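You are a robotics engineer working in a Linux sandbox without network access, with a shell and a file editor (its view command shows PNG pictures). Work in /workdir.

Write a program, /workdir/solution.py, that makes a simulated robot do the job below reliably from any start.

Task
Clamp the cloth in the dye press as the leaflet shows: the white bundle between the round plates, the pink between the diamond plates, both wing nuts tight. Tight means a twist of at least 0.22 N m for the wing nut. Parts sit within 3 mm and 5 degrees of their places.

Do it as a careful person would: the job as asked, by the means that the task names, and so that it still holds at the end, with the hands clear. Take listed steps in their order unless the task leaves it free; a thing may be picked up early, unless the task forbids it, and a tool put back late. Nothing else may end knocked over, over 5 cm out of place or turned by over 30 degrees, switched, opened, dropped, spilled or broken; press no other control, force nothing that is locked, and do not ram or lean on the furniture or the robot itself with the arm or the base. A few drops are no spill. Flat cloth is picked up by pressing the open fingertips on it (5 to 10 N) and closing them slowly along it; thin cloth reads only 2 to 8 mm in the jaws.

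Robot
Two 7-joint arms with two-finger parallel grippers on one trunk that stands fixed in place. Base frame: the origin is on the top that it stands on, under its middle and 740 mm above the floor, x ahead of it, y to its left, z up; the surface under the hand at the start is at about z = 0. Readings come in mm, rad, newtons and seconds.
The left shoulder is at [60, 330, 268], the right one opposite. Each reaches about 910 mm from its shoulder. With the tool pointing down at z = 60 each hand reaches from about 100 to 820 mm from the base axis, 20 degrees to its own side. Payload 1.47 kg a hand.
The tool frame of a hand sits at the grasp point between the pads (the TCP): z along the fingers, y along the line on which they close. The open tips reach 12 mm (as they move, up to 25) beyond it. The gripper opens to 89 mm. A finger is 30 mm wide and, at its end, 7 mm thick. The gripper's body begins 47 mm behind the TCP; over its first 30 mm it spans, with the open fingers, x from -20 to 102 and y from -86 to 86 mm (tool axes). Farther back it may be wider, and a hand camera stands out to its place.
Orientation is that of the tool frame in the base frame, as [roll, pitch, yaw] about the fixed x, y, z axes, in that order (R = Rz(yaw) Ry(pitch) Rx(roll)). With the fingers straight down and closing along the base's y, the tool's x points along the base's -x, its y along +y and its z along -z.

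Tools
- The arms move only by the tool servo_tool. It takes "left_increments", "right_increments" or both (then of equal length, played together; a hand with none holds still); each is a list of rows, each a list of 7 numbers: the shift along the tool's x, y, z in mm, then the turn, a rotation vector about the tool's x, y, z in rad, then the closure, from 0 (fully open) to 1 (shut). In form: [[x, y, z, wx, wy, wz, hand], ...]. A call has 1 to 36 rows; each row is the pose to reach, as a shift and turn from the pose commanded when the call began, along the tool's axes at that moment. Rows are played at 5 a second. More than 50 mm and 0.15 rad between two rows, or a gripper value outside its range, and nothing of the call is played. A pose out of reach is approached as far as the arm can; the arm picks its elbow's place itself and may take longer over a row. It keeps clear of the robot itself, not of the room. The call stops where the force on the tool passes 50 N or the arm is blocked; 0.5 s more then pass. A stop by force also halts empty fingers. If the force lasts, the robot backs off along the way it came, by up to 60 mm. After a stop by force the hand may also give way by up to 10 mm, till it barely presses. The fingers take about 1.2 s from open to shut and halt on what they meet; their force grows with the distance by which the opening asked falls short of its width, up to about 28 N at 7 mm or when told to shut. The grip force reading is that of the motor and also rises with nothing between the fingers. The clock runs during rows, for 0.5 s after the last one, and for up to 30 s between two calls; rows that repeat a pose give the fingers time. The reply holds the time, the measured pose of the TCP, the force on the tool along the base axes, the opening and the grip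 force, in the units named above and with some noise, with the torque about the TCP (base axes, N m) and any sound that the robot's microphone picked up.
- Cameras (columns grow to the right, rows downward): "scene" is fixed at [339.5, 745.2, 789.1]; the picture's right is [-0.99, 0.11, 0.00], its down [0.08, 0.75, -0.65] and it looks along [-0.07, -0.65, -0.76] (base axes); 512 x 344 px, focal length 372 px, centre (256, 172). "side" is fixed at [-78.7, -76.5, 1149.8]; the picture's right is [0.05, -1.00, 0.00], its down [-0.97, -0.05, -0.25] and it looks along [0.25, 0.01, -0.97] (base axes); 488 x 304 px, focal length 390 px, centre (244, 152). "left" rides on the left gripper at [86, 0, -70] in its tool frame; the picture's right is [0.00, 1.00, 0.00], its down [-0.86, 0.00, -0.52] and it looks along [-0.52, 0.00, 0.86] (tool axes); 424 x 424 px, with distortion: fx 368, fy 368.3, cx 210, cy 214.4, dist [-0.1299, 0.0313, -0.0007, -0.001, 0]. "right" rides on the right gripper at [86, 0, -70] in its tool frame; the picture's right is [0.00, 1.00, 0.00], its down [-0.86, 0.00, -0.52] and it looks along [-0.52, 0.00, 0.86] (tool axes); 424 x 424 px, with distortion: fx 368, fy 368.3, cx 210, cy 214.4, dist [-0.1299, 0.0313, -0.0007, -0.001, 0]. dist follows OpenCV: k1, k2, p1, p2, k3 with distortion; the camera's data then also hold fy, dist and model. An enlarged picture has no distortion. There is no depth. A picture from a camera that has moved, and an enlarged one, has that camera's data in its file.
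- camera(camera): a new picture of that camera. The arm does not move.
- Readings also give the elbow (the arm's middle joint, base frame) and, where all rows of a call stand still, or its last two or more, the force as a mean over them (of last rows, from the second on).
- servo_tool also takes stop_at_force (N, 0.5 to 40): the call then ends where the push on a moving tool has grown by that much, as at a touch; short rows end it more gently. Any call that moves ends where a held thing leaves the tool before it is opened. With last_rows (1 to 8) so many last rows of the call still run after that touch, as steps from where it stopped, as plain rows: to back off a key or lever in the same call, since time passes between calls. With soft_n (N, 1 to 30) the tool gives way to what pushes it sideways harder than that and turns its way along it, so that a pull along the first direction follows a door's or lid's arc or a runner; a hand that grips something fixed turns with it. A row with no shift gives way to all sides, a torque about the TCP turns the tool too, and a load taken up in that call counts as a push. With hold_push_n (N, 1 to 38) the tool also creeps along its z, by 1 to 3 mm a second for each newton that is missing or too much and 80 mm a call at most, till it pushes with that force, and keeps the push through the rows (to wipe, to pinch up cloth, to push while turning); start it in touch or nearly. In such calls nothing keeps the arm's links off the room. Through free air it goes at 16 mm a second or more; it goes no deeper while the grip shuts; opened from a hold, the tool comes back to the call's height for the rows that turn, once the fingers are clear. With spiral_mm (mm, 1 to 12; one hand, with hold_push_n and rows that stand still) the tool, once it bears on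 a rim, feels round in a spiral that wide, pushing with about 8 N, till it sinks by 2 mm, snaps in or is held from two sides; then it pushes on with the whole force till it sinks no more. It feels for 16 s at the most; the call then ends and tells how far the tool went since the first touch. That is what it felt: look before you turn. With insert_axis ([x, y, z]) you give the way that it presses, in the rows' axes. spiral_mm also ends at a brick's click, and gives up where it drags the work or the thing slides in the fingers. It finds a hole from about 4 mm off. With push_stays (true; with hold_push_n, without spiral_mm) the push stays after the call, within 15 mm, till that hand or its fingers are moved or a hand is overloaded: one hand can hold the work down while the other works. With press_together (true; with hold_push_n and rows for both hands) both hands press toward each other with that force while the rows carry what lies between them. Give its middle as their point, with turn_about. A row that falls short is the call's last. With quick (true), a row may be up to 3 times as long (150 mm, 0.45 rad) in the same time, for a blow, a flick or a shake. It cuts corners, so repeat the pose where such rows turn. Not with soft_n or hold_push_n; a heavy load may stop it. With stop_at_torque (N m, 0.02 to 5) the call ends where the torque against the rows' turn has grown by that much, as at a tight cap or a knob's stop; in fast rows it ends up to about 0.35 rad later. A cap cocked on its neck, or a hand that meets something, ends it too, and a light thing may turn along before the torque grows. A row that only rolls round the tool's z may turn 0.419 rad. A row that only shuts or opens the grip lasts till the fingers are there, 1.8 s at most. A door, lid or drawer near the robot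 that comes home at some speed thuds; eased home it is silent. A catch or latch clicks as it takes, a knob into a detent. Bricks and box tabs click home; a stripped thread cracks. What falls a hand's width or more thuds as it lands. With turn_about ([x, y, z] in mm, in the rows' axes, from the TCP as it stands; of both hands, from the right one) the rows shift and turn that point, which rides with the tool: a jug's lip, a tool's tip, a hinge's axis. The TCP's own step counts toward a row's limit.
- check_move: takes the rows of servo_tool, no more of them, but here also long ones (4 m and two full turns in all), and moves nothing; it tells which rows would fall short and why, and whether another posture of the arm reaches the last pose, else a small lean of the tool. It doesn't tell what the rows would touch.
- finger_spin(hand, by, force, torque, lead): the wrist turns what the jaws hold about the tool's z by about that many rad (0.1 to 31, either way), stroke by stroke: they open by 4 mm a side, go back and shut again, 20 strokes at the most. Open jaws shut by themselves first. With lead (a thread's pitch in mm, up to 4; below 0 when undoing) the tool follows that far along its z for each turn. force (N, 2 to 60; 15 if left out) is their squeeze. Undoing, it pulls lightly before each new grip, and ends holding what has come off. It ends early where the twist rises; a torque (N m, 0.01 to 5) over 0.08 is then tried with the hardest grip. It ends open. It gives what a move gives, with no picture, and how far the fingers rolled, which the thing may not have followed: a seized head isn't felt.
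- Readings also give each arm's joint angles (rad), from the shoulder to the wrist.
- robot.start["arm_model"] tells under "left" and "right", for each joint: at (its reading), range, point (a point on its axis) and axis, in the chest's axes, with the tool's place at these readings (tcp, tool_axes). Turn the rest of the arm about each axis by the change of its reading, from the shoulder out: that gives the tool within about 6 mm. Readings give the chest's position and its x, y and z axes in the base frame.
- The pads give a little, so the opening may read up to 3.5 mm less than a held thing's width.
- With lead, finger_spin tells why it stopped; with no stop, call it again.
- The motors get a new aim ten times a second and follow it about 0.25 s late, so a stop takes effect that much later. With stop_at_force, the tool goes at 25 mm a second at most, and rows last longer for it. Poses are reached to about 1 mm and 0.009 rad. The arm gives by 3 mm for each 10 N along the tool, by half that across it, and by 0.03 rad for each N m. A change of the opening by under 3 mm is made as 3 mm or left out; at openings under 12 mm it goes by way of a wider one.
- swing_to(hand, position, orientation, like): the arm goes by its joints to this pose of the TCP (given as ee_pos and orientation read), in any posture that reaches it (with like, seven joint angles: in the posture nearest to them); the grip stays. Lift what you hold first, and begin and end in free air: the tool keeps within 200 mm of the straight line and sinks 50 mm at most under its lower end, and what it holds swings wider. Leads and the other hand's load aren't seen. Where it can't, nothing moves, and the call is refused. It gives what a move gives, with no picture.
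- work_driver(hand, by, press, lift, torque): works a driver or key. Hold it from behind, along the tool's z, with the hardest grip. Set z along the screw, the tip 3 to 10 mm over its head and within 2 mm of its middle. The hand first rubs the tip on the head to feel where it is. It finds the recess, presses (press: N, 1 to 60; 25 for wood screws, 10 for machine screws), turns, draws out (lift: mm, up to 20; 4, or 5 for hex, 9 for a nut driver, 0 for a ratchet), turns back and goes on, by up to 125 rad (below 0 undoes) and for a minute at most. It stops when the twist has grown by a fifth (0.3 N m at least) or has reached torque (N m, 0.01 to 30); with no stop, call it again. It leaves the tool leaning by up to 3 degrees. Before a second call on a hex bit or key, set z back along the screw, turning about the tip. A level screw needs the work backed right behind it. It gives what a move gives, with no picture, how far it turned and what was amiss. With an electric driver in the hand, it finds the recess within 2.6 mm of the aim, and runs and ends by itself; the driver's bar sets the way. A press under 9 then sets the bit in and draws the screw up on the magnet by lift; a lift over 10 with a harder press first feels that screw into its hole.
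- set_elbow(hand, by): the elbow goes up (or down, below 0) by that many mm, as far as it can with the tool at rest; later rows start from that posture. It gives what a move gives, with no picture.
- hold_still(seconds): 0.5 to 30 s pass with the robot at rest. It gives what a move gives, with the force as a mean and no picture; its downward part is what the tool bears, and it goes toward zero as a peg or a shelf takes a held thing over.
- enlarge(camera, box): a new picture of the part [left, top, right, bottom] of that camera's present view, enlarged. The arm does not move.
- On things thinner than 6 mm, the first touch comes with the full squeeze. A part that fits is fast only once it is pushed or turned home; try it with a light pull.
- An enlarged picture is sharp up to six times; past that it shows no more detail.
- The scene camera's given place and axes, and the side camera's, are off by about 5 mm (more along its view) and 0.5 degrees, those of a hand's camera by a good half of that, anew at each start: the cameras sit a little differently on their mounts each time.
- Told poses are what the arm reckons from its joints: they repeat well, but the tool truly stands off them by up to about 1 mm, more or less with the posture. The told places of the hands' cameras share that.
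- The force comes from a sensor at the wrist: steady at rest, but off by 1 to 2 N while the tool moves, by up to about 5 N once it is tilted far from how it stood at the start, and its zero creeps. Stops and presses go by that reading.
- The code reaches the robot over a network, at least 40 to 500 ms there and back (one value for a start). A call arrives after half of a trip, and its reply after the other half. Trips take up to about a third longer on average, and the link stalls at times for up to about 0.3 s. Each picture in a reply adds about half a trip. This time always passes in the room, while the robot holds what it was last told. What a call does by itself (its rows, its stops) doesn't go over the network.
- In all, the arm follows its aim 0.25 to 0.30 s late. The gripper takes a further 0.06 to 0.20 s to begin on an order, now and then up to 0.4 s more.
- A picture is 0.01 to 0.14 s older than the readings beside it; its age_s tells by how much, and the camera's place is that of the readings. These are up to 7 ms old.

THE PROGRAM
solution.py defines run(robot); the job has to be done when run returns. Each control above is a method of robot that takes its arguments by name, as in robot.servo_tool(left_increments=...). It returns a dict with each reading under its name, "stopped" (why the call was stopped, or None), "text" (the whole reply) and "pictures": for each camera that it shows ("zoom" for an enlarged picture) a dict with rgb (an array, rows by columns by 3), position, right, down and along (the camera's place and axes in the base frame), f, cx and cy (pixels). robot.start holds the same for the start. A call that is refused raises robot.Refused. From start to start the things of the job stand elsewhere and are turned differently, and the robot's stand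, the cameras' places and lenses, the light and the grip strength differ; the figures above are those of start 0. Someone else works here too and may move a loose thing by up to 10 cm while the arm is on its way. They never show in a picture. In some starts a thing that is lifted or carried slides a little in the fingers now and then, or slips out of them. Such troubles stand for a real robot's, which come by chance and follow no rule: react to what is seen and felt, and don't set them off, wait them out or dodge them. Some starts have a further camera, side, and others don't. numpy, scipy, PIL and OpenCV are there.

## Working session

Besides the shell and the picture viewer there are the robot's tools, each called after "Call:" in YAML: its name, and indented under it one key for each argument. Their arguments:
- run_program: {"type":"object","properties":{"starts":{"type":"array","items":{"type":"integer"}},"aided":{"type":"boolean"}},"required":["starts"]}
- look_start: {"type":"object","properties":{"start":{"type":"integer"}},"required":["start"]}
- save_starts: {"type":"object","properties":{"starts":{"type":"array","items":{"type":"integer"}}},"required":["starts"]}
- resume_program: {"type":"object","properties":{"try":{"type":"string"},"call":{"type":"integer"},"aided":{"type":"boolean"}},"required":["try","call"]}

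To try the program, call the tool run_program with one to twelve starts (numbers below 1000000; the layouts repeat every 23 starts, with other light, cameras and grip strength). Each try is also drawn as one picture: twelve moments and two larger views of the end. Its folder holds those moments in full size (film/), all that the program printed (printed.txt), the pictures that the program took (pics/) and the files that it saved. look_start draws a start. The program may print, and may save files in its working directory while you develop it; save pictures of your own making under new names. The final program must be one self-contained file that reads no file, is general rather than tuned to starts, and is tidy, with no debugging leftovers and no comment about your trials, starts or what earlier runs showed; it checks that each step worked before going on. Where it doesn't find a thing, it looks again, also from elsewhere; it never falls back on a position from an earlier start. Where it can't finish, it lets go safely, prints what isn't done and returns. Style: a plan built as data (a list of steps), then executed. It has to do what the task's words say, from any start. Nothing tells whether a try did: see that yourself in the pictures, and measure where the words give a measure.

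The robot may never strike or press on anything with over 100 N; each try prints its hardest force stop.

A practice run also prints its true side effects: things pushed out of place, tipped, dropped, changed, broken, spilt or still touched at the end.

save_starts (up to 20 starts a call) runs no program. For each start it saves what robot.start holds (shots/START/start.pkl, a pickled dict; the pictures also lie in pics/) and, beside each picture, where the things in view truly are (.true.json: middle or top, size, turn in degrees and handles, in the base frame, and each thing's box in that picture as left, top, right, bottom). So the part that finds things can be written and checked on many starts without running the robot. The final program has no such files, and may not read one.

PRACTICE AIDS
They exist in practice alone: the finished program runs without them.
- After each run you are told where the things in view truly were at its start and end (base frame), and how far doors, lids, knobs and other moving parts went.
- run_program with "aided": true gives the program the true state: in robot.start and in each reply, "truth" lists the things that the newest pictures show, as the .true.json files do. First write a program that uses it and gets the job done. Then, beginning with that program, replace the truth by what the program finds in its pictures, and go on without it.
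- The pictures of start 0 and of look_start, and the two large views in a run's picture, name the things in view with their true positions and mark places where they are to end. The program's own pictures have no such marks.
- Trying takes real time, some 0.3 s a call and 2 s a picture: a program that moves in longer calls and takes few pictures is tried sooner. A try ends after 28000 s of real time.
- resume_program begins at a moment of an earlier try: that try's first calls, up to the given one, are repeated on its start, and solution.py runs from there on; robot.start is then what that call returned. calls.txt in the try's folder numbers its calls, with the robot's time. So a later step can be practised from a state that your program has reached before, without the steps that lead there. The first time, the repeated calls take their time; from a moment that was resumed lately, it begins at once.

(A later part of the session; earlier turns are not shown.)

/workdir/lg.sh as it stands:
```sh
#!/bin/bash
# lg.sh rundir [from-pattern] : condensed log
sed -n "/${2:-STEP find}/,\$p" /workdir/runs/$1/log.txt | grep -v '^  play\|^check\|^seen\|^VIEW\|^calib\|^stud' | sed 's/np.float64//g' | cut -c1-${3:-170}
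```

Call:
run_program:
  starts: [54,55,56,57,58,59,60,61,62,74,75,68]

```text
start 54: the program ran to its end; ended at 1416 s after 950 calls; force stops 0; side effects: none; picture: runs/027_start54/film.png
truly, at the start (base frame, mm): dye press base middle [156.0, 68.0, 59.0], turned -72.0 degrees; round plate middle [165.0, 287.0, 5.0], turned -93.0 degrees; white cloth bundle middle [162.0, 437.0, 9.0], turned -38.0 degrees; round plate middle [295.0, 268.0, 5.0], turned -102.0 degrees; diamond plate middle [106.0, -154.0, 5.0], turned -82.0 degrees; pink cloth bundle middle [302.0, -352.0, 9.0], turned -91.0 degrees; diamond plate middle [232.0, -177.0, 5.0], turned -102.0 degrees; clamp bar middle [335.0, -140.0, 6.0], turned 80.0 degrees; thick washer middle [340.0, 74.0, 4.0], turned -33.0 degrees; thick washer middle [267.0, 69.0, 4.0], turned 24.0 degrees; wing nut middle [311.0, 131.0, 10.0], turned 9.0 degrees; wing nut middle [271.0, 29.0, 10.0], turned 4.0 degrees; sealed dye tub middle [465.0, 430.0, 42.0], turned -101.0 degrees; leaflet middle [526.0, -31.0, 133.0], turned -95.0 degrees; sealed dye tub middle [305.0, 600.0, 42.0], turned -110.0 degrees
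truly, at the end (base frame, mm): dye press base middle [156.0, 68.0, 59.0], turned -72.0 degrees; round plate middle [156.0, 68.0, 42.0], turned 108.0 degrees; white cloth bundle middle [156.0, 68.0, 29.0], turned 108.0 degrees; round plate middle [156.0, 68.0, 16.0], turned -72.0 degrees; diamond plate middle [156.0, 67.0, 78.0], turned -72.0 degrees; pink cloth bundle middle [157.0, 67.0, 65.0], turned 108.0 degrees; diamond plate middle [156.0, 68.0, 51.0], turned -71.0 degrees; clamp bar middle [156.0, 68.0, 89.0], turned 108.0 degrees; thick washer middle [134.0, 133.0, 99.0], turned -19.0 degrees; thick washer middle [176.0, 4.0, 99.0], turned 38.0 degrees; wing nut middle [134.0, 133.0, 113.0], turned -31.0 degrees; wing nut middle [177.0, 4.0, 113.0], turned 68.0 degrees; sealed dye tub middle [305.0, 600.0, 42.0], turned -110.0 degrees; sealed dye tub middle [305.0, -500.0, 42.0], turned -83.0 degrees
first round plate: the round plate slipped out of the fingers
second round plate: the fingers met something above the round plate
second round plate: the round plate slipped out of the fingers

start 55: the program ran to its end; ended at 1152 s after 835 calls; force stops 1, the hardest at 50 N; side effects: none; picture: runs/027_start55/film.png
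truly, at the start (base frame, mm): dye press base middle [145.0, 10.0, 59.0], turned 114.0 degrees; round plate middle [173.0, 234.0, 5.0], turned -97.0 degrees; white cloth bundle middle [353.0, 422.0, 9.0], turned -74.0 degrees; round plate middle [408.0, 191.0, 5.0], turned -59.0 degrees; diamond plate middle [118.0, -191.0, 5.0], turned -98.0 degrees; pink cloth bundle middle [263.0, -448.0, 9.0], turned -89.0 degrees; diamond plate middle [232.0, -227.0, 5.0], turned -80.0 degrees; clamp bar middle [405.0, 3.0, 6.0], turned -75.0 degrees; thick washer middle [442.0, -193.0, 4.0], turned -97.0 degrees; thick washer middle [395.0, -134.0, 4.0], turned -97.0 degrees; wing nut middle [253.0, 83.0, 8.0], turned -95.0 degrees; wing nut middle [277.0, -58.0, 10.0], turned 28.0 degrees; sealed dye tub middle [515.0, -380.0, 42.0], turned -74.0 degrees; leaflet middle [597.0, -95.0, 133.0], turned -87.0 degrees; sealed dye tub middle [605.0, -550.0, 42.0], turned -65.0 degrees; sealed dye tub middle [515.0, 380.0, 42.0], turned -101.0 degrees
truly, at the end (base frame, mm): dye press base middle [154.0, -12.0, 59.0], turned 114.0 degrees; round plate middle [155.0, -12.0, 42.0], turned -66.0 degrees; white cloth bundle middle [155.0, -12.0, 29.0], turned 113.0 degrees; round plate middle [155.0, -11.0, 16.0], turned -66.0 degrees; diamond plate middle [154.0, -12.0, 78.0], turned 114.0 degrees; pink cloth bundle middle [154.0, -13.0, 65.0], turned 114.0 degrees; diamond plate middle [155.0, -12.0, 51.0], turned -66.0 degrees; clamp bar middle [154.0, -12.0, 89.0], turned -66.0 degrees; thick washer middle [127.0, 50.0, 99.0], turned -32.0 degrees; thick washer middle [182.0, -74.0, 99.0], turned -51.0 degrees; wing nut middle [127.0, 50.0, 113.0], turned 38.0 degrees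; wing nut middle [182.0, -74.0, 113.0], turned 46.0 degrees; sealed dye tub middle [355.0, 550.0, 42.0], turned -110.0 degrees; sealed dye tub middle [355.0, -550.0, 42.0], turned -83.0 degrees
first round plate: the round plate slipped out of the fingers
second diamond plate: the diamond plate slipped out of the fingers

start 56: the program ran to its end; ended at 1486 s after 929 calls; force stops 0; side effects: none; picture: runs/027_start56/film.png
truly, at the start (base frame, mm): dye press base middle [178.0, -147.0, 59.0], turned -176.0 degrees; round plate middle [144.0, 14.0, 5.0], turned -67.0 degrees; white cloth bundle middle [208.0, 204.0, 9.0], turned 23.0 degrees; round plate middle [269.0, 7.0, 5.0], turned -72.0 degrees; diamond plate middle [171.0, -348.0, 5.0], turned -70.0 degrees; pink cloth bundle middle [183.0, -499.0, 9.0], turned -52.0 degrees; diamond plate middle [284.0, -400.0, 5.0], turned -95.0 degrees; clamp bar middle [407.0, -344.0, 6.0], turned 117.0 degrees; thick washer middle [311.0, -109.0, 4.0], turned 68.0 degrees; thick washer middle [391.0, 56.0, 4.0], turned 28.0 degrees; wing nut middle [397.0, -203.0, 10.0], turned 16.0 degrees; wing nut middle [315.0, -183.0, 8.0], turned 144.0 degrees; sealed dye tub middle [515.0, -580.0, 42.0], turned -74.0 degrees; leaflet middle [589.0, -173.0, 133.0], turned -87.0 degrees; sealed dye tub middle [515.0, 180.0, 42.0], turned -101.0 degrees; sealed dye tub middle [355.0, -750.0, 42.0], turned -83.0 degrees
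truly, at the end (base frame, mm): dye press base middle [213.0, -144.0, 59.0], turned -175.0 degrees; round plate middle [213.0, -144.0, 42.0], turned 5.0 degrees; white cloth bundle middle [214.0, -143.0, 29.0], turned 6.0 degrees; round plate middle [212.0, -144.0, 16.0], turned 6.0 degrees; diamond plate middle [213.0, -143.0, 78.0], turned 5.0 degrees; pink cloth bundle middle [212.0, -143.0, 65.0], turned 5.0 degrees; diamond plate middle [212.0, -143.0, 51.0], turned 5.0 degrees; clamp bar middle [213.0, -143.0, 89.0], turned -175.0 degrees; thick washer middle [145.0, -149.0, 99.0], turned 90.0 degrees; thick washer middle [281.0, -137.0, 99.0], turned 12.0 degrees; wing nut middle [280.0, -137.0, 113.0], turned -25.0 degrees; wing nut middle [145.0, -150.0, 113.0], turned -85.0 degrees; sealed dye tub middle [355.0, -750.0, 42.0], turned -83.0 degrees; wound wool ball middle [335.0, 770.0, 32.0], turned 60.0 degrees; sealed dye tub middle [515.0, -580.0, 42.0], turned -74.0 degrees
second round plate: the round plate slipped out of the fingers

start 57: the program ran to its end; ended at 1096 s after 738 calls; force stops 0; side effects: none; picture: runs/027_start57/film.png
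truly, at the start (base frame, mm): dye press base middle [159.0, 69.0, 59.0], turned 7.0 degrees; round plate middle [173.0, 260.0, 5.0], turned -68.0 degrees; white cloth bundle middle [262.0, 434.0, 9.0], turned -177.0 degrees; round plate middle [288.0, 304.0, 5.0], turned -97.0 degrees; diamond plate middle [138.0, -120.0, 5.0], turned -128.0 degrees; pink cloth bundle middle [248.0, -334.0, 9.0], turned 162.0 degrees; diamond plate middle [300.0, -133.0, 5.0], turned -95.0 degrees; clamp bar middle [420.0, 165.0, 6.0], turned 96.0 degrees; thick washer middle [389.0, 336.0, 4.0], turned -54.0 degrees; thick washer middle [367.0, -99.0, 4.0], turned 74.0 degrees; wing nut middle [329.0, 110.0, 10.0], turned 22.0 degrees; wing nut middle [370.0, 7.0, 10.0], turned 22.0 degrees; leaflet middle [583.0, 44.0, 133.0], turned -94.0 degrees; sealed dye tub middle [515.0, -280.0, 42.0], turned -74.0 degrees; sealed dye tub middle [515.0, 480.0, 42.0], turned -101.0 degrees
truly, at the end (base frame, mm): dye press base middle [159.0, 69.0, 59.0], turned 7.0 degrees; round plate middle [159.0, 69.0, 42.0], turned 7.0 degrees; white cloth bundle middle [157.0, 69.0, 29.0], turned -173.0 degrees; round plate middle [159.0, 69.0, 16.0], turned -173.0 degrees; diamond plate middle [159.0, 69.0, 78.0], turned -173.0 degrees; pink cloth bundle middle [158.0, 69.0, 65.0], turned -173.0 degrees; diamond plate middle [159.0, 68.0, 51.0], turned 7.0 degrees; clamp bar middle [159.0, 70.0, 89.0], turned -173.0 degrees; thick washer middle [226.0, 78.0, 99.0], turned -125.0 degrees; thick washer middle [92.0, 61.0, 99.0], turned 39.0 degrees; wing nut middle [226.0, 78.0, 113.0], turned -135.0 degrees; wing nut middle [91.0, 60.0, 113.0], turned -46.0 degrees; sealed dye tub middle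 [355.0, 650.0, 42.0], turned -110.0 degrees; sealed dye tub middle [355.0, -450.0, 42.0], turned -83.0 degrees

start 58: the program ran to its end; ended at 995 s after 741 calls; force stops 0; side effects: none; picture: runs/027_start58/film.png
truly, at the start (base frame, mm): dye press base middle [211.0, -13.0, 59.0], turned -75.0 degrees; round plate middle [214.0, 189.0, 5.0], turned -91.0 degrees; white cloth bundle middle [353.0, 354.0, 9.0], turned 104.0 degrees; round plate middle [334.0, 205.0, 5.0], turned -104.0 degrees; diamond plate middle [189.0, -221.0, 5.0], turned -119.0 degrees; pink cloth bundle middle [376.0, -397.0, 9.0], turned -125.0 degrees; diamond plate middle [330.0, -209.0, 5.0], turned -100.0 degrees; clamp bar middle [377.0, 18.0, 6.0], turned -92.0 degrees; thick washer middle [51.0, 137.0, 4.0], turned 173.0 degrees; thick washer middle [82.0, -35.0, 4.0], turned 44.0 degrees; wing nut middle [314.0, 18.0, 10.0], turned 19.0 degrees; wing nut middle [316.0, -50.0, 10.0], turned 20.0 degrees; leaflet middle [564.0, 89.0, 133.0], turned -104.0 degrees; sealed dye tub middle [515.0, -380.0, 42.0], turned -74.0 degrees; sealed dye tub middle [515.0, 380.0, 42.0], turned -101.0 degrees; sealed dye tub middle [355.0, -550.0, 42.0], turned -83.0 degrees
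truly, at the end (base frame, mm): dye press base middle [211.0, -13.0, 59.0], turned -75.0 degrees; round plate middle [212.0, -13.0, 42.0], turned -75.0 degrees; white cloth bundle middle [212.0, -13.0, 29.0], turned 105.0 degrees; round plate middle [211.0, -13.0, 16.0], turned -76.0 degrees; diamond plate middle [212.0, -14.0, 78.0], turned 104.0 degrees; pink cloth bundle middle [211.0, -14.0, 65.0], turned -75.0 degrees; diamond plate middle [212.0, -13.0, 51.0], turned -75.0 degrees; clamp bar middle [211.0, -13.0, 89.0], turned -76.0 degrees; thick washer middle [227.0, -79.0, 99.0], turned -90.0 degrees; thick washer middle [193.0, 52.0, 99.0], turned 41.0 degrees; wing nut middle [228.0, -79.0, 113.0], turned -77.0 degrees; wing nut middle [194.0, 52.0, 113.0], turned -144.0 degrees; sealed dye tub middle [355.0, 550.0, 42.0], turned -110.0 degrees; sealed dye tub middle [355.0, -550.0, 42.0], turned -83.0 degrees; wound wool ball middle [335.0, 970.0, 32.0], turned 60.0 degrees
second washer: the washer is out of reach

start 59: the program ran to its end; ended at 1734 s after 1329 calls; force stops 0; side effects: none; picture: runs/027_start59/film.png
truly, at the start (base frame, mm): dye press base middle [173.0, 36.0, 59.0], turned -80.0 degrees; round plate middle [158.0, 265.0, 5.0], turned -85.0 degrees; white cloth bundle middle [158.0, 513.0, 9.0], turned 30.0 degrees; round plate middle [265.0, 269.0, 5.0], turned -103.0 degrees; diamond plate middle [86.0, -173.0, 5.0], turned -115.0 degrees; pink cloth bundle middle [216.0, -323.0, 9.0], turned -105.0 degrees; diamond plate middle [226.0, -172.0, 5.0], turned -94.0 degrees; clamp bar middle [366.0, -55.0, 6.0], turned 82.0 degrees; thick washer middle [51.0, 130.0, 4.0], turned -70.0 degrees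; thick washer middle [83.0, 81.0, 4.0], turned -8.0 degrees; wing nut middle [318.0, 101.0, 10.0], turned -30.0 degrees; wing nut middle [292.0, -19.0, 10.0], turned -22.0 degrees; sealed dye tub middle [465.0, 430.0, 42.0], turned -101.0 degrees; leaflet middle [545.0, 2.0, 133.0], turned -89.0 degrees; sealed dye tub middle [555.0, 600.0, 42.0], turned -92.0 degrees; sealed dye tub middle [305.0, 600.0, 42.0], turned -110.0 degrees
truly, at the end (base frame, mm): dye press base middle [171.0, 36.0, 59.0], turned -81.0 degrees; round plate middle [172.0, 36.0, 42.0], turned 99.0 degrees; white cloth bundle middle [171.0, 34.0, 29.0], turned -81.0 degrees; round plate middle [170.0, 36.0, 15.0], turned -81.0 degrees; diamond plate middle [171.0, 36.0, 78.0], turned -81.0 degrees; pink cloth bundle middle [170.0, 36.0, 65.0], turned -81.0 degrees; diamond plate middle [171.0, 36.0, 51.0], turned -81.0 degrees; clamp bar middle [171.0, 37.0, 89.0], turned 99.0 degrees; thick washer middle [181.0, -32.0, 99.0], turned -158.0 degrees; thick washer middle [160.0, 103.0, 99.0], turned 91.0 degrees; wing nut middle [161.0, 103.0, 113.0], turned -22.0 degrees; wing nut middle [182.0, -32.0, 113.0], turned -46.0 degrees; sealed dye tub middle [305.0, 600.0, 42.0], turned -110.0 degrees; sealed dye tub middle [305.0, -500.0, 42.0], turned -83.0 degrees
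clamp bar: the clamp bar does not go onto the press
clamp bar: the clamp bar does not go onto the press
second washer: the washer is out of reach
second washer: the fingers missed the washer
second washer: the washer is out of reach
second washer: the left arm was stopped: it fell short

start 60: the program ran to its end; ended at 1215 s after 809 calls; force stops 0; side effects: none; picture: runs/027_start60/film.png
truly, at the start (base frame, mm): dye press base middle [223.0, 7.0, 59.0], turned -89.0 degrees; round plate middle [195.0, 230.0, 5.0], turned -107.0 degrees; white cloth bundle middle [296.0, 387.0, 9.0], turned -79.0 degrees; round plate middle [344.0, 222.0, 5.0], turned -72.0 degrees; diamond plate middle [111.0, -134.0, 5.0], turned -68.0 degrees; pink cloth bundle middle [193.0, -418.0, 9.0], turned 112.0 degrees; diamond plate middle [369.0, -208.0, 5.0], turned -87.0 degrees; clamp bar middle [396.0, 29.0, 6.0], turned -88.0 degrees; thick washer middle [51.0, 113.0, 4.0], turned 50.0 degrees; thick washer middle [117.0, -4.0, 4.0], turned -70.0 degrees; wing nut middle [302.0, -24.0, 10.0], turned -4.0 degrees; wing nut middle [332.0, -96.0, 10.0], turned -1.0 degrees; sealed dye tub middle [515.0, -380.0, 42.0], turned -74.0 degrees; leaflet middle [603.0, -14.0, 133.0], turned -91.0 degrees; sealed dye tub middle [515.0, 380.0, 42.0], turned -101.0 degrees; sealed dye tub middle [355.0, -550.0, 42.0], turned -83.0 degrees
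truly, at the end (base frame, mm): dye press base middle [222.0, 7.0, 59.0], turned -90.0 degrees; round plate middle [223.0, 7.0, 42.0], turned -90.0 degrees; white cloth bundle middle [223.0, 7.0, 29.0], turned 90.0 degrees; round plate middle [223.0, 6.0, 16.0], turned -90.0 degrees; diamond plate middle [221.0, 6.0, 78.0], turned -90.0 degrees; pink cloth bundle middle [223.0, 7.0, 65.0], turned -90.0 degrees; diamond plate middle [222.0, 7.0, 51.0], turned -90.0 degrees; clamp bar middle [221.0, 7.0, 89.0], turned -89.0 degrees; thick washer middle [222.0, -61.0, 99.0], turned -27.0 degrees; thick washer middle [222.0, 74.0, 99.0], turned -167.0 degrees; wing nut middle [222.0, 75.0, 113.0], turned -2.0 degrees; wing nut middle [222.0, -61.0, 113.0], turned 68.0 degrees; sealed dye tub middle [355.0, 550.0, 42.0], turned -110.0 degrees; sealed dye tub middle [355.0, -550.0, 42.0], turned -83.0 degrees
pink bundle: the pink bundle slipped out of the fingers

start 61: the program ran to its end; ended at 572 s after 436 calls; force stops 0; side effects: none; picture: runs/027_start61/film.png
truly, at the start (base frame, mm): dye press base middle [187.0, 77.0, 59.0], turned 86.0 degrees; round plate middle [181.0, 309.0, 5.0], turned 68.0 degrees; white cloth bundle middle [194.0, 503.0, 9.0], turned -90.0 degrees; round plate middle [314.0, 283.0, 5.0], turned -100.0 degrees; diamond plate middle [150.0, -130.0, 5.0], turned -117.0 degrees; pink cloth bundle middle [199.0, -312.0, 9.0], turned -57.0 degrees; diamond plate middle [373.0, -118.0, 5.0], turned -115.0 degrees; clamp bar middle [370.0, 100.0, 6.0], turned -90.0 degrees; thick washer middle [474.0, 245.0, 4.0], turned 133.0 degrees; thick washer middle [436.0, 95.0, 4.0], turned -9.0 degrees; wing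 nut middle [300.0, 111.0, 8.0], turned -1.0 degrees; wing nut middle [294.0, 0.0, 10.0], turned -4.0 degrees; leaflet middle [618.0, 74.0, 133.0], turned -90.0 degrees; sealed dye tub middle [515.0, -280.0, 42.0], turned -74.0 degrees; sealed dye tub middle [515.0, 480.0, 42.0], turned -101.0 degrees
truly, at the end (base frame, mm): dye press base middle [187.0, 77.0, 59.0], turned 86.0 degrees; round plate middle [188.0, 79.0, 106.0], turned 87.0 degrees; white cloth bundle middle [194.0, 503.0, 9.0], turned -90.0 degrees; round plate middle [168.0, 87.0, 16.0], turned -63.0 degrees; diamond plate middle [150.0, -130.0, 5.0], turned -117.0 degrees; pink cloth bundle middle [199.0, -312.0, 9.0], turned -57.0 degrees; diamond plate middle [373.0, -118.0, 5.0], turned -115.0 degrees; clamp bar middle [370.0, 100.0, 6.0], turned -90.0 degrees; thick washer middle [474.0, 245.0, 4.0], turned 133.0 degrees; thick washer middle [436.0, 95.0, 4.0], turned -9.0 degrees; wing nut middle [300.0, 111.0, 8.0], turned -1.0 degrees; wing nut middle [294.0, 0.0, 10.0], turned -4.0 degrees; sealed dye tub middle [355.0, 650.0, 42.0], turned -110.0 degrees; sealed dye tub middle [355.0, -450.0, 42.0], turned -83.0 degrees
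first round plate: the round plate slipped out of the fingers
first round plate: the round plate slipped out of the fingers
first round plate: the fingers met something above the round plate
first round plate: the round plate is caught
first round plate: the fingers met something above the round plate
first round plate: the studs of the press are not to be seen
first round plate: the fingers met something above the round plate
first round plate: the studs of the press are not to be seen
Not done: first round plate; white bundle; centre the white bundle; second round plate; first diamond plate; see that the white bundle has stayed; pink bundle; centre the pink bundle; second diamond plate; clamp bar; see that the pink bundle has stayed; first washer; second washer; put on the first wing nut; put on the second wing nut; run the first wing nut down; run the second wing nut down; tighten the first wing nut; tighten the second wing nut; leave the press where it stood; move the hands clear

start 62: the program ran to its end; ended at 1200 s after 832 calls; force stops 0; side effects: none; picture: runs/027_start62/film.png
truly, at the start (base frame, mm): dye press base middle [170.0, -14.0, 59.0], turned -61.0 degrees; round plate middle [224.0, 232.0, 5.0], turned -88.0 degrees; white cloth bundle middle [264.0, 400.0, 9.0], turned -41.0 degrees; round plate middle [295.0, 215.0, 5.0], turned -90.0 degrees; diamond plate middle [168.0, -213.0, 5.0], turned -82.0 degrees; pink cloth bundle middle [252.0, -348.0, 9.0], turned -90.0 degrees; diamond plate middle [315.0, -177.0, 5.0], turned -87.0 degrees; clamp bar middle [413.0, -114.0, 6.0], turned -108.0 degrees; thick washer middle [25.0, 197.0, 4.0], turned -81.0 degrees; thick washer middle [360.0, 107.0, 4.0],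 turned 154.0 degrees; wing nut middle [322.0, 40.0, 10.0], turned -19.0 degrees; wing nut middle [304.0, -38.0, 8.0], turned -163.0 degrees; sealed dye tub middle [515.0, -380.0, 42.0], turned -74.0 degrees; leaflet middle [600.0, 58.0, 133.0], turned -94.0 degrees; sealed dye tub middle [515.0, 380.0, 42.0], turned -101.0 degrees; sealed dye tub middle [355.0, -550.0, 42.0], turned -83.0 degrees
truly, at the end (base frame, mm): dye press base middle [169.0, -14.0, 59.0], turned -61.0 degrees; round plate middle [169.0, -13.0, 42.0], turned -61.0 degrees; white cloth bundle middle [169.0, -14.0, 29.0], turned -61.0 degrees; round plate middle [170.0, -15.0, 16.0], turned -61.0 degrees; diamond plate middle [169.0, -14.0, 78.0], turned -61.0 degrees; pink cloth bundle middle [169.0, -15.0, 65.0], turned 119.0 degrees; diamond plate middle [169.0, -14.0, 51.0], turned -61.0 degrees; clamp bar middle [169.0, -14.0, 89.0], turned -61.0 degrees; thick washer middle [136.0, 45.0, 99.0], turned -72.0 degrees; thick washer middle [201.0, -73.0, 99.0], turned 175.0 degrees; wing nut middle [203.0, -73.0, 113.0], turned -61.0 degrees; wing nut middle [136.0, 45.0, 113.0], turned 179.0 degrees; sealed dye tub middle [355.0, 550.0, 42.0], turned -110.0 degrees; sealed dye tub middle [355.0, -550.0, 42.0], turned -83.0 degrees; wound wool ball middle [335.0, 970.0, 32.0], turned 60.0 degrees

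start 74: the program ran to its end; ended at 1198 s after 783 calls; force stops 0; side effects: none; picture: runs/027_start74/film.png
truly, at the start (base frame, mm): dye press base middle [227.0, 0.0, 59.0], turned -90.0 degrees; round plate middle [215.0, 209.0, 5.0], turned -99.0 degrees; white cloth bundle middle [277.0, 397.0, 9.0], turned -133.0 degrees; round plate middle [365.0, 221.0, 5.0], turned -123.0 degrees; diamond plate middle [90.0, -130.0, 5.0], turned -110.0 degrees; pink cloth bundle middle [338.0, -399.0, 9.0], turned 135.0 degrees; diamond plate middle [333.0, -217.0, 5.0], turned -69.0 degrees; clamp bar middle [105.0, 110.0, 6.0], turned -84.0 degrees; thick washer middle [370.0, 106.0, 4.0], turned 6.0 degrees; thick washer middle [322.0, 91.0, 4.0], turned -17.0 degrees; wing nut middle [354.0, 41.0, 10.0], turned 10.0 degrees; wing nut middle [335.0, -17.0, 8.0], turned 116.0 degrees; leaflet middle [519.0, -99.0, 133.0], turned -85.0 degrees; sealed dye tub middle [515.0, 380.0, 42.0], turned -101.0 degrees; sealed dye tub middle [355.0, 550.0, 42.0], turned -110.0 degrees; sealed dye tub middle [515.0, -380.0, 42.0], turned -74.0 degrees
truly, at the end (base frame, mm): dye press base middle [227.0, 0.0, 59.0], turned -90.0 degrees; round plate middle [227.0, 0.0, 42.0], turned -90.0 degrees; white cloth bundle middle [228.0, 1.0, 29.0], turned 90.0 degrees; round plate middle [227.0, 0.0, 16.0], turned -89.0 degrees; diamond plate middle [226.0, 0.0, 78.0], turned 90.0 degrees; pink cloth bundle middle [227.0, 0.0, 65.0], turned -90.0 degrees; diamond plate middle [227.0, 1.0, 51.0], turned -90.0 degrees; clamp bar middle [226.0, 0.0, 89.0], turned -90.0 degrees; thick washer middle [226.0, 68.0, 99.0], turned -17.0 degrees; thick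 washer middle [226.0, -67.0, 99.0], turned -30.0 degrees; wing nut middle [227.0, -68.0, 113.0], turned -68.0 degrees; wing nut middle [227.0, 68.0, 113.0], turned 38.0 degrees; sealed dye tub middle [355.0, 550.0, 42.0], turned -110.0 degrees; sealed dye tub middle [355.0, -550.0, 42.0], turned -83.0 degrees; wound wool ball middle [335.0, 970.0, 32.0], turned 60.0 degrees

start 75: the program ran to its end; ended at 1365 s after 982 calls; force stops 0; side effects: none; picture: runs/027_start75/film.png
truly, at the start (base frame, mm): dye press base middle [186.0, -50.0, 59.0], turned -91.0 degrees; round plate middle [150.0, 144.0, 5.0], turned -92.0 degrees; white cloth bundle middle [326.0, 354.0, 9.0], turned 161.0 degrees; round plate middle [307.0, 116.0, 5.0], turned -77.0 degrees; diamond plate middle [158.0, -249.0, 5.0], turned -91.0 degrees; pink cloth bundle middle [148.0, -442.0, 9.0], turned 9.0 degrees; diamond plate middle [320.0, -246.0, 5.0], turned -91.0 degrees; clamp bar middle [-31.0, -160.0, 6.0], turned -107.0 degrees; thick washer middle [37.0, 126.0, 4.0], turned 169.0 degrees; thick washer middle [274.0, -99.0, 4.0], turned -42.0 degrees; wing nut middle [328.0, -51.0, 8.0], turned 108.0 degrees; wing nut middle [264.0, -24.0, 10.0], turned -6.0 degrees; leaflet middle [534.0, -2.0, 133.0], turned -87.0 degrees; sealed dye tub middle [465.0, -430.0, 42.0], turned -74.0 degrees; sealed dye tub middle [465.0, 330.0, 42.0], turned -101.0 degrees
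truly, at the end (base frame, mm): dye press base middle [185.0, -50.0, 59.0], turned -92.0 degrees; round plate middle [184.0, -49.0, 42.0], turned 87.0 degrees; white cloth bundle middle [185.0, -50.0, 29.0], turned 88.0 degrees; round plate middle [184.0, -50.0, 16.0], turned -92.0 degrees; diamond plate middle [184.0, -50.0, 78.0], turned 88.0 degrees; pink cloth bundle middle [184.0, -52.0, 65.0], turned 87.0 degrees; diamond plate middle [185.0, -50.0, 51.0], turned -93.0 degrees; clamp bar middle [185.0, -51.0, 89.0], turned -93.0 degrees; thick washer middle [188.0, 17.0, 99.0], turned 104.0 degrees; thick washer middle [181.0, -118.0, 99.0], turned -85.0 degrees; wing nut middle [187.0, 18.0, 113.0], turned -143.0 degrees; wing nut middle [182.0, -118.0, 113.0], turned 61.0 degrees; sealed dye tub middle [305.0, -600.0, 42.0], turned -83.0 degrees; sealed dye tub middle [305.0, 500.0, 42.0], turned -110.0 degrees; wound wool ball middle [285.0, 920.0, 32.0], turned 60.0 degrees
first round plate: the fingers missed the round plate

start 68: the program ran to its end; ended at 1361 s after 873 calls; force stops 0; side effects: none; picture: runs/027_start68/film.png
truly, at the start (base frame, mm): dye press base middle [404.0, 180.0, 59.0], turned 97.0 degrees; round plate middle [106.0, 129.0, 5.0], turned -56.0 degrees; white cloth bundle middle [284.0, 301.0, 9.0], turned 81.0 degrees; round plate middle [242.0, 142.0, 5.0], turned -106.0 degrees; diamond plate middle [199.0, -298.0, 5.0], turned -82.0 degrees; pink cloth bundle middle [291.0, -511.0, 9.0], turned 29.0 degrees; diamond plate middle [302.0, -331.0, 5.0], turned -105.0 degrees; clamp bar middle [435.0, -113.0, 6.0], turned -75.0 degrees; thick washer middle [139.0, -60.0, 4.0], turned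 82.0 degrees; thick washer middle [279.0, -207.0, 4.0], turned 154.0 degrees; wing nut middle [231.0, -111.0, 8.0], turned -159.0 degrees; wing nut middle [316.0, -62.0, 8.0], turned -51.0 degrees; sealed dye tub middle [515.0, 280.0, 42.0], turned -101.0 degrees; leaflet middle [596.0, 8.0, 133.0], turned -92.0 degrees; sealed dye tub middle [515.0, -480.0, 42.0], turned -74.0 degrees; sealed dye tub middle [355.0, 450.0, 42.0], turned -110.0 degrees
truly, at the end (base frame, mm): dye press base middle [403.0, 180.0, 59.0], turned 97.0 degrees; round plate middle [404.0, 181.0, 42.0], turned 97.0 degrees; white cloth bundle middle [403.0, 181.0, 29.0], turned 97.0 degrees; round plate middle [404.0, 180.0, 16.0], turned -83.0 degrees; diamond plate middle [403.0, 180.0, 78.0], turned -83.0 degrees; pink cloth bundle middle [404.0, 178.0, 65.0], turned 97.0 degrees; diamond plate middle [404.0, 181.0, 51.0], turned -83.0 degrees; clamp bar middle [403.0, 181.0, 89.0], turned -83.0 degrees; thick washer middle [411.0, 113.0, 99.0], turned 68.0 degrees; thick washer middle [395.0, 247.0, 99.0], turned -135.0 degrees; wing nut middle [412.0, 113.0, 113.0], turned -139.0 degrees; wing nut middle [395.0, 248.0, 113.0], turned -75.0 degrees; sealed dye tub middle [355.0, -650.0, 42.0], turned -83.0 degrees; sealed dye tub middle [355.0, 450.0, 42.0], turned -110.0 degrees
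first washer: the right arm was stopped: it fell short
```

```bash
cd /workdir && ./lg.sh 027_start61 "STEP find" 190
```

```text
STEP find the press and room to work round it 0 64.9 17 22:09:18
PRESS right 187.61 78.59 85.95 136.23
AWKWARD 0.22
STEP first round plate 0 84.5 17 22:09:34
PICK left round plate [315. 285.   4.] Grip(yaw=(1.4070530890219848), tilt=0.0, ahead=-4.0, by=1, rise=0.0, tip_back=0.0)
recognise round plate [313.63 284.07   0.  ] [-0.07 -0.29  0.  ] 80.5 0.9 0.93
gripped 51.9 51.7 27.2 [0.1 0.  0. ]
INHAND round plate [-3.47  0.65 25.3 ] change [-0.09  0.64  0.4 ] [ 0.    -0.007 -0.   ] 0.83 [0.81 0.47]
LOWER first round plate left 71.18 entry -35.82
LOWER first round plate left 70.68 entry -36.32
NOT IN -36.32
PRESS left 187.59 77.98 86.01 135.94
TROUBLE the round plate slipped out of the fingers
STEP first round plate 1 135.3 19 22:10:39
PRESS left 187.37 77.9 86.08 136.24
INPLACE first round plate [-2.69 -2.69  0.  ] -3.9 0.5
  hunt round plate [171.3  89.   25.2] [ 77.   1. 118.] 0.7 False
  hunt round plate [171.5  89.   25.5] [-77.  -2. -62.] 0.7 False
  hunt round plate [171.4  89.   25.3] [ 77.   1. 118.] 0.7 False
  hunt round plate [164.4  85.7   4.5] [  0.   0. 117.] 0.66 True
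STEP first round plate 0 160.4 23 22:11:07
PICK left round plate [178. 308.   4.] Grip(yaw=(1.1889380527866589), tilt=0.62, ahead=(52.0), by=1, rise=0.0, tip_back=0.0)
recognise round plate [180.16 309.95   0.  ] [0.02 0.19 0.  ] 67.8 0.95 0.96
gripped 23.9 24.0 27.8 [-0.2  0.   0.2]
SETDOWN [352.69 232.7   30.88   4.19   0.62]
PICK left round plate [380. 280.   4.] Grip(yaw=(-2.1012005040032733), tilt=0.0, ahead=-4.0, by=1, rise=0.0, tip_back=0.0)
recognise round plate [380.48 280.55   0.  ] [0.42 0.33 0.  ] 60.1 0.9 0.97
gripped 51.9 51.7 27.6 [0.2 0.2 0.7]
INHAND round plate [-3.96  0.49 25.03] change [-0.03  0.5   0.53] [ 0.    -0.003 -0.002] 0.87 [0.66 0.56]
LOWER first round plate left 70.96 entry -36.04
LOWER first round plate left 70.46 entry -36.54
NOT IN -36.54
PRESS left 186.72 77.81 86.19 135.28
INHAND round plate [-4.03  0.47 26.1 ] change [-0.07 -0.02  1.07] [-0.    -0.001  0.03 ] 0.86 [0.68 0.52]
LOWER first round plate left 8.08 entry -98.92
LOWER first round plate left 8.08 entry -98.92
NOT IN -98.92
PRESS left 187.12 77.63 86.1 135.86
INHAND round plate [-4.08  0.52 25.97] change [-0.05  0.04 -0.13] [ 0.   -0.01  0.  ] 0.85 [0.56 0.52]
LOWER first round plate left 7.88 entry -99.12
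LOWER first round plate left 8.08 entry -98.92
NOT IN -98.92
PRESS left 187.05 77.83 86.16 135.99
INHAND round plate [-4.1   0.53 25.87] change [-0.03  0.01 -0.1 ] [ 0.    -0.005  0.   ] 0.86 [0.57 0.52]
TROUBLE the round plate slipped out of the fingers
STEP first round plate 1 311.1 28 22:14:10
PRESS left 186.98 77.81 86.38 135.37
INPLACE first round plate [-0.57 -1.41  0.  ] -1.4 0.79
  hunt round plate [169.2  67.3  77.9] [ 44. -42. -78.] 0.58 False
  hunt round plate [168.9  63.6  76.9] [ 37. -43. -78.] 0.57 False
  hunt round plate [172.   59.   82.7] [-40.  42. 100.] 0.56 False
  hunt round plate [169.2  67.3  77.9] [ 44. -42. -78.] 0.58 False
STEP first round plate 0 350.8 35 22:14:54
PICK left round plate [169.  67.  78.] Grip(yaw=(2.3502767765036783), tilt=0.0, ahead=(0.0), by=1, rise=0.0, tip_back=0.0)
TROUBLE the fingers met something above the round plate
STEP first round plate 1 361.6 35 22:15:05
PRESS left 185.18 78.46 84.09 135.04
UNCONFIRMED
PRESS left 185.8 76.96 84.71 137.16
INPLACE first round plate [-0.32 -0.11  0.  ] -0.0 0.6
  hunt round plate [187.9  80.3 107.1] [-27. -14. -94.] 0.73 False
  hunt round plate [187.9  80.8 104.1] [-57. -16. -94.] 0.69 False
  hunt round plate [189.4  82.5 105.2] [59. 16. 86.] 0.68 False
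  hunt round plate [187.9  80.3 107.1] [-27. -14. -94.] 0.73 False
STEP first round plate 0 394.3 40 22:15:39
PICK left round plate [188.  80. 107.] Grip(yaw=(1.377398868407368), tilt=0.0, ahead=(0.0), by=1, rise=0.0, tip_back=0.0)
gripped 51.9 50.7 27.0 [ 2.9 -0.2  0.2]
TROUBLE the round plate is caught
STEP first round plate 1 410.9 40 22:15:56
PRESS left 188.5 77.88 88.69 134.56
UNCONFIRMED
PRESS left 189.02 77.18 89.14 137.18
INPLACE first round plate [-2.17  1.3   0.  ] -1.9 0.83
  hunt round plate [185.3  79.2 103.8] [-61. -11. -95.] 0.7 False
  hunt round plate [187.4  82.7 104. ] [67. 13. 83.] 0.7 False
  hunt round plate [188.7  82.7 104.8] [65. 16. 86.] 0.69 False
  hunt round plate [185.3  79.2 103.8] [-61. -11. -95.] 0.7 False
STEP first round plate 0 454.6 47 22:16:44
PICK left round plate [185.  79. 104.] Grip(yaw=(1.589364699228348), tilt=0.0, ahead=(0.0), by=2, rise=0.0, tip_back=0.0)
TROUBLE the fingers met something above the round plate
STEP first round plate 1 466.1 47 22:16:54
TROUBLE the studs of the press are not to be seen
STEP first round plate 2 492.0 50 22:17:23
UNTWIST left [ 0.916 -0.63   0.08   2.676  0.052  1.096 -1.792]
UNTWISTED [-0.01  -0.681  0.007  2.19   0.005  1.63  -0.002] None
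PRESS left 186.65 77.35 86.39 135.91
INPLACE first round plate [0.28 1.28 0.  ] 0.3 0.58
  hunt round plate [190.1  81.1 109. ] [83. 11. 83.] 0.64 False
  hunt round plate [167.7  87.4  19.2] [-18.  -1. 117.] 0.63 False
  hunt round plate [190.3  76.7 106.4] [68. 11. 86.] 0.63 False
  hunt round plate [190.1  81.1 109. ] [83. 11. 83.] 0.64 False
STEP first round plate 0 525.9 54 22:17:56
PICK left round plate [190.  81. 109.] Grip(yaw=(1.4696678975895583), tilt=0.0, ahead=(0.0), by=2, rise=0.0, tip_back=0.0)
TROUBLE the fingers met something above the round plate
STEP first round plate 1 537.7 54 22:18:07
TROUBLE the studs of the press are not to be seen
UNTWIST left [ 1.176 -0.641 -0.098  2.683 -0.065  1.103 -1.738]
UNTWISTED [ 0.005 -0.679 -0.003  2.19  -0.003  1.63   0.005] None
```

View /workdir/runs/027_start61/film.png

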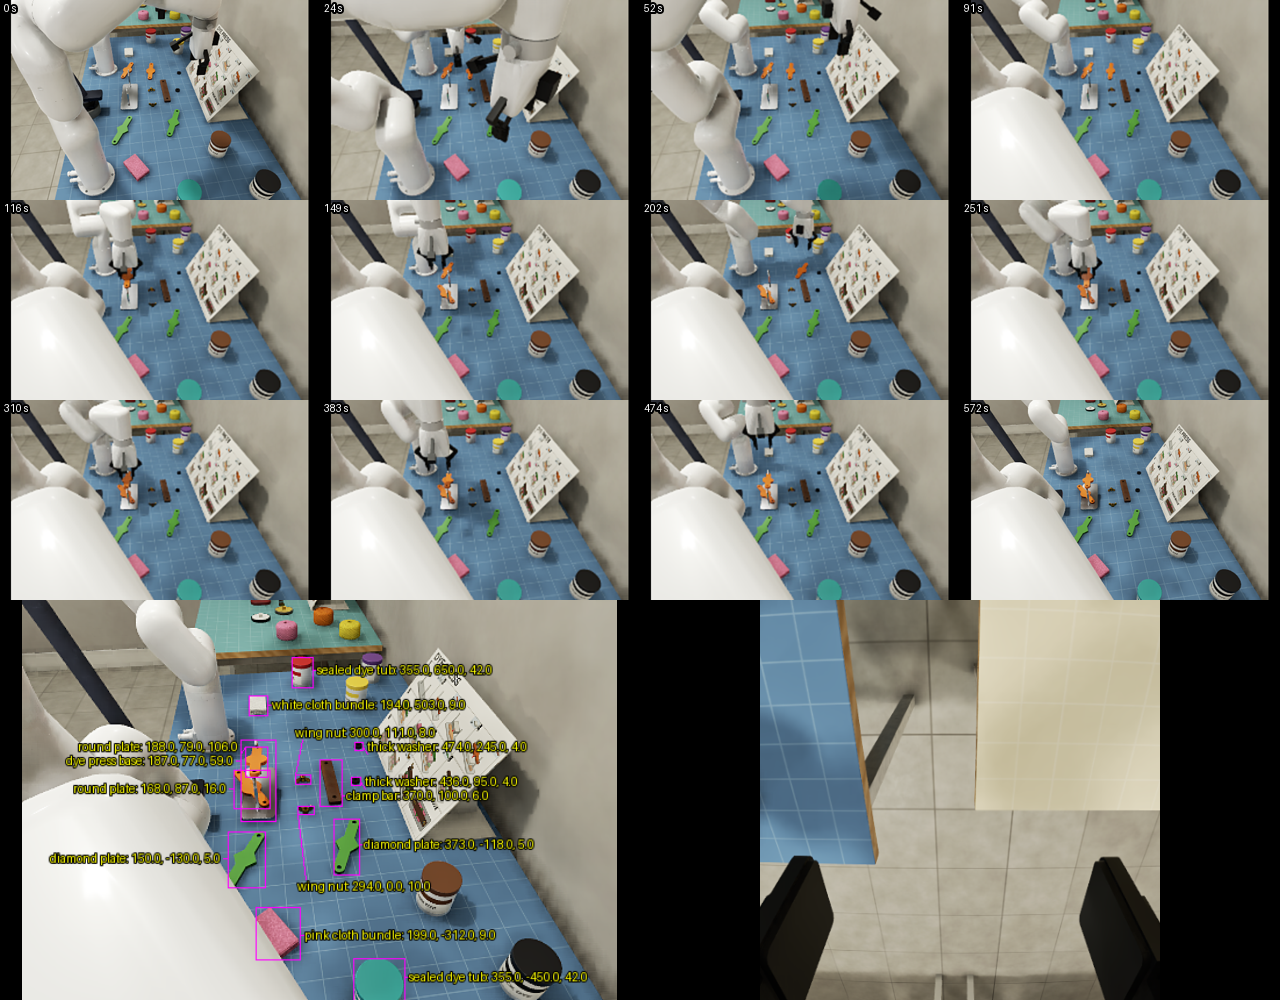

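```bash
cd /workdir && for d in runs/02[4-7]_start*; do n=$(grep "^NOT IN" $d/log.txt | awk '{printf "%s ",$3}'); [ -n "$n" ] && echo "$d $n"; done; grep -h "^LOWER.*\(plate\|bar\)" runs/02[4-7]_start*/log.txt | wc -l; ./lg.sh 027_start59 "STEP clamp bar" 150 | head -70
```

```text
runs/024_start10 -0.41 
runs/024_start13 -36.0 
runs/024_start17 -35.4 -35.36 
runs/024_start21 -36.11 -4.71 0.29 
runs/024_start8 -34.76 
runs/026_start41 -35.69 -35.19 
runs/026_start44 -35.53 -34.88 -35.17 -35.13 -34.66 -0.86 
runs/026_start45 -35.83 
runs/026_start48 -35.58 
runs/026_start50 -35.42 -1.48 
runs/026_start53 -36.31 -35.81 -35.48 
runs/027_start57 -0.33 0.29 
runs/027_start59 -1.4 -0.9 -2.04 -1.12 -1.84 -0.78 -1.63 -2.04 -1.4 -1.46 -1.08 -1.38 
runs/027_start60 -35.5 -1.12 -36.07 
runs/027_start61 -36.32 -36.54 -98.92 -98.92 
runs/027_start62 -35.01 
runs/027_start75 -35.53 
214
STEP clamp bar 0 541.1 37 22:18:09
PICK right clamp bar [367. -52.   6.] Grip(yaw=(4.57315922230529), tilt=0.0, ahead=-4.0, by=1, rise=0.0, tip_back=0.0)
recognise clamp bar [365.51 -55.54   0.  ] [-0.58  0.01  0.  ] 82.2 0.93 0.96
gripped 32.0 32.0 28.1 [-0.2 -0.1  0.5]
INHAND clamp bar [-5.93  0.28 27.95] change [-1.92  0.3   1.54] [0.    0.006 0.001] 0.85 [0.93 0.44]
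NOT IN -1.4
PRESS right 172.99 36.65 99.82 135.67
INHAND clamp bar [-5.93  0.28 27.96] change [ 0.   -0.    0.01] [0.    0.001 0.   ] 0.84 [0.93 0.43]
NOT IN -0.9
PRESS right 173.47 36.66 99.86 135.71
INHAND clamp bar [-5.9   0.28 27.92] change [ 0.03 -0.   -0.04] [0.    0.003 0.   ] 0.83 [0.93 0.44]
NOT IN -2.04
PRESS right 172.74 36.57 99.43 135.12
INHAND clamp bar [-5.94  0.27 27.91] change [-0.04 -0.01 -0.01] [-0.     0.002 -0.   ] 0.85 [0.93 0.43]
NOT IN -1.12
PRESS right 172.77 36.76 99.52 135.07
INHAND clamp bar [-5.9   0.27 27.93] change [0.05 0.   0.02] [0.    0.001 0.   ] 0.84 [0.93 0.45]
NOT IN -1.84
PRESS right 172.87 36.82 99.4 135.24
INHAND clamp bar [-6.03  0.27 27.9 ] change [-0.13 -0.   -0.04] [-0.     0.004 -0.   ] 0.86 [0.93 0.43]
NOT IN -0.78
PRESS right 173.22 35.78 99.92 136.51
TROUBLE the clamp bar does not go onto the press
STEP clamp bar 1 676.9 42 22:21:16
SETDOWN [ 345.17 -116.67   29.57    3.67   -0.  ]
PRESS right 172.67 35.63 99.78 136.66
INPLACE clamp bar [-3.96 -1.67  0.  ] 0.2 0.12
STEP clamp bar 0 694.9 42 22:21:37
PICK right clamp bar [ 340. -120.    6.] Grip(yaw=(3.6667872356767814), tilt=0.0, ahead=-4.0, by=1, rise=0.0, tip_back=0.0)
recognise clamp bar [ 341.95 -119.2     0.  ] [-0.28 -0.15  0.  ] 30.0 0.92 0.97
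gripped 32.0 32.0 28.2 [-0.7 -0.3  2.2]
INHAND clamp bar [-4.36  0.32 28.06] change [-0.81  0.32  1.45] [-0.     0.004 -0.   ] 0.8 [0.93 0.49]
NOT IN -1.63
PRESS right 173.11 36.28 99.76 135.79
INHAND clamp bar [-4.34  0.32 28.06] change [0.02 0.   0.  ] [ 0.    -0.001  0.   ] 0.81 [0.92 0.48]
NOT IN -2.04
PRESS right 173.23 36.31 99.68 135.61
INHAND clamp bar [-5.37  0.32 27.96] change [-1.03 -0.01 -0.1 ] [-0.     0.005 -0.   ] 0.84 [0.93 0.44]
NOT IN -1.4
PRESS right 172.88 36.16 99.73 135.82
INHAND clamp bar [-4.32  0.33 28.  ] change [1.05 0.01 0.04] [-0.    -0.001  0.   ] 0.82 [0.93 0.48]
NOT IN -1.46
PRESS right 173.01 36.43 99.78 135.66
INHAND clamp bar [-5.41  0.32 27.96] change [-1.09 -0.   -0.04] [-0.     0.004 -0.   ] 0.85 [0.93 0.43]
NOT IN -1.08
PRESS right 173.43 36.27 99.78 135.75
INHAND clamp bar [-5.39  0.31 27.96] change [ 0.02 -0.01  0.  ] [0.    0.001 0.   ] 0.84 [0.93 0.44]
NOT IN -1.38
PRESS right 173.06 36.09 99.87 135.58
TROUBLE the clamp bar does not go onto the press
STEP clamp bar 1 820.1 46 22:24:29
SETDOWN [ 344.59 -117.     29.21    3.67   -0.  ]
PRESS right 172.96 35.69 99.76 136.36
INPLACE clamp bar [ 1.16 -1.59  0.  ] 0.3 0.12
STEP clamp bar 0 837.8 46 22:24:51
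PICK right clamp bar [ 340. -123.    6.] Grip(yaw=(3.6615766167921215), tilt=0.0, ahead=-4.0, by=1, rise=0.0, tip_back=0.0)
recognise clamp bar [ 340.32 -121.3     0.  ] [0.06 0.06 0.  ] 29.8 0.94 0.96
gripped 32.0 32.0 26.9 [-0.1  0.6 -0.1]
INHAND clamp bar [-5.04  0.34 26.95] change [-0.86  0.34  1.26] [0.    0.004 0.002] 0.85 [0.92 0.5 ]
LOWER clamp bar left -1.34 entry -36.34
PRESS right 173.1 36.44 99.55 135.31
INPLACE clamp bar [ 0.95 -0.59  0.  ] -0.2 1.87
STEP see that the pink bundle has stayed 0 878.8 47 22:25:41
PRESS right 173.3 36.62 99.55 135.34
INPLACE pink bundle [1.   0.55 0.  ] -0.2 1.97
STEP first washer 0 881.4 48 22:25:44
PICK right washer [ 51. 130.   4.] Grip(yaw=(5.890486225480862), tilt=0.0, ahead=0.0, by=1, rise=0.0, tip_back=0.0)
recognise washer [ 52.3  129.64   0.  ] [-0.12 -0.18  0.  ] -38.9 0.6 0.77
gripped 24.2 23.7 28.0 [-0.3  0.4  0.2]
INHAND washer [ 0.14  0.33 26.76] change [0.   0.33 0.16] [ 0.   -0.   -0.01] 0.77 [0.9 1. ]
```

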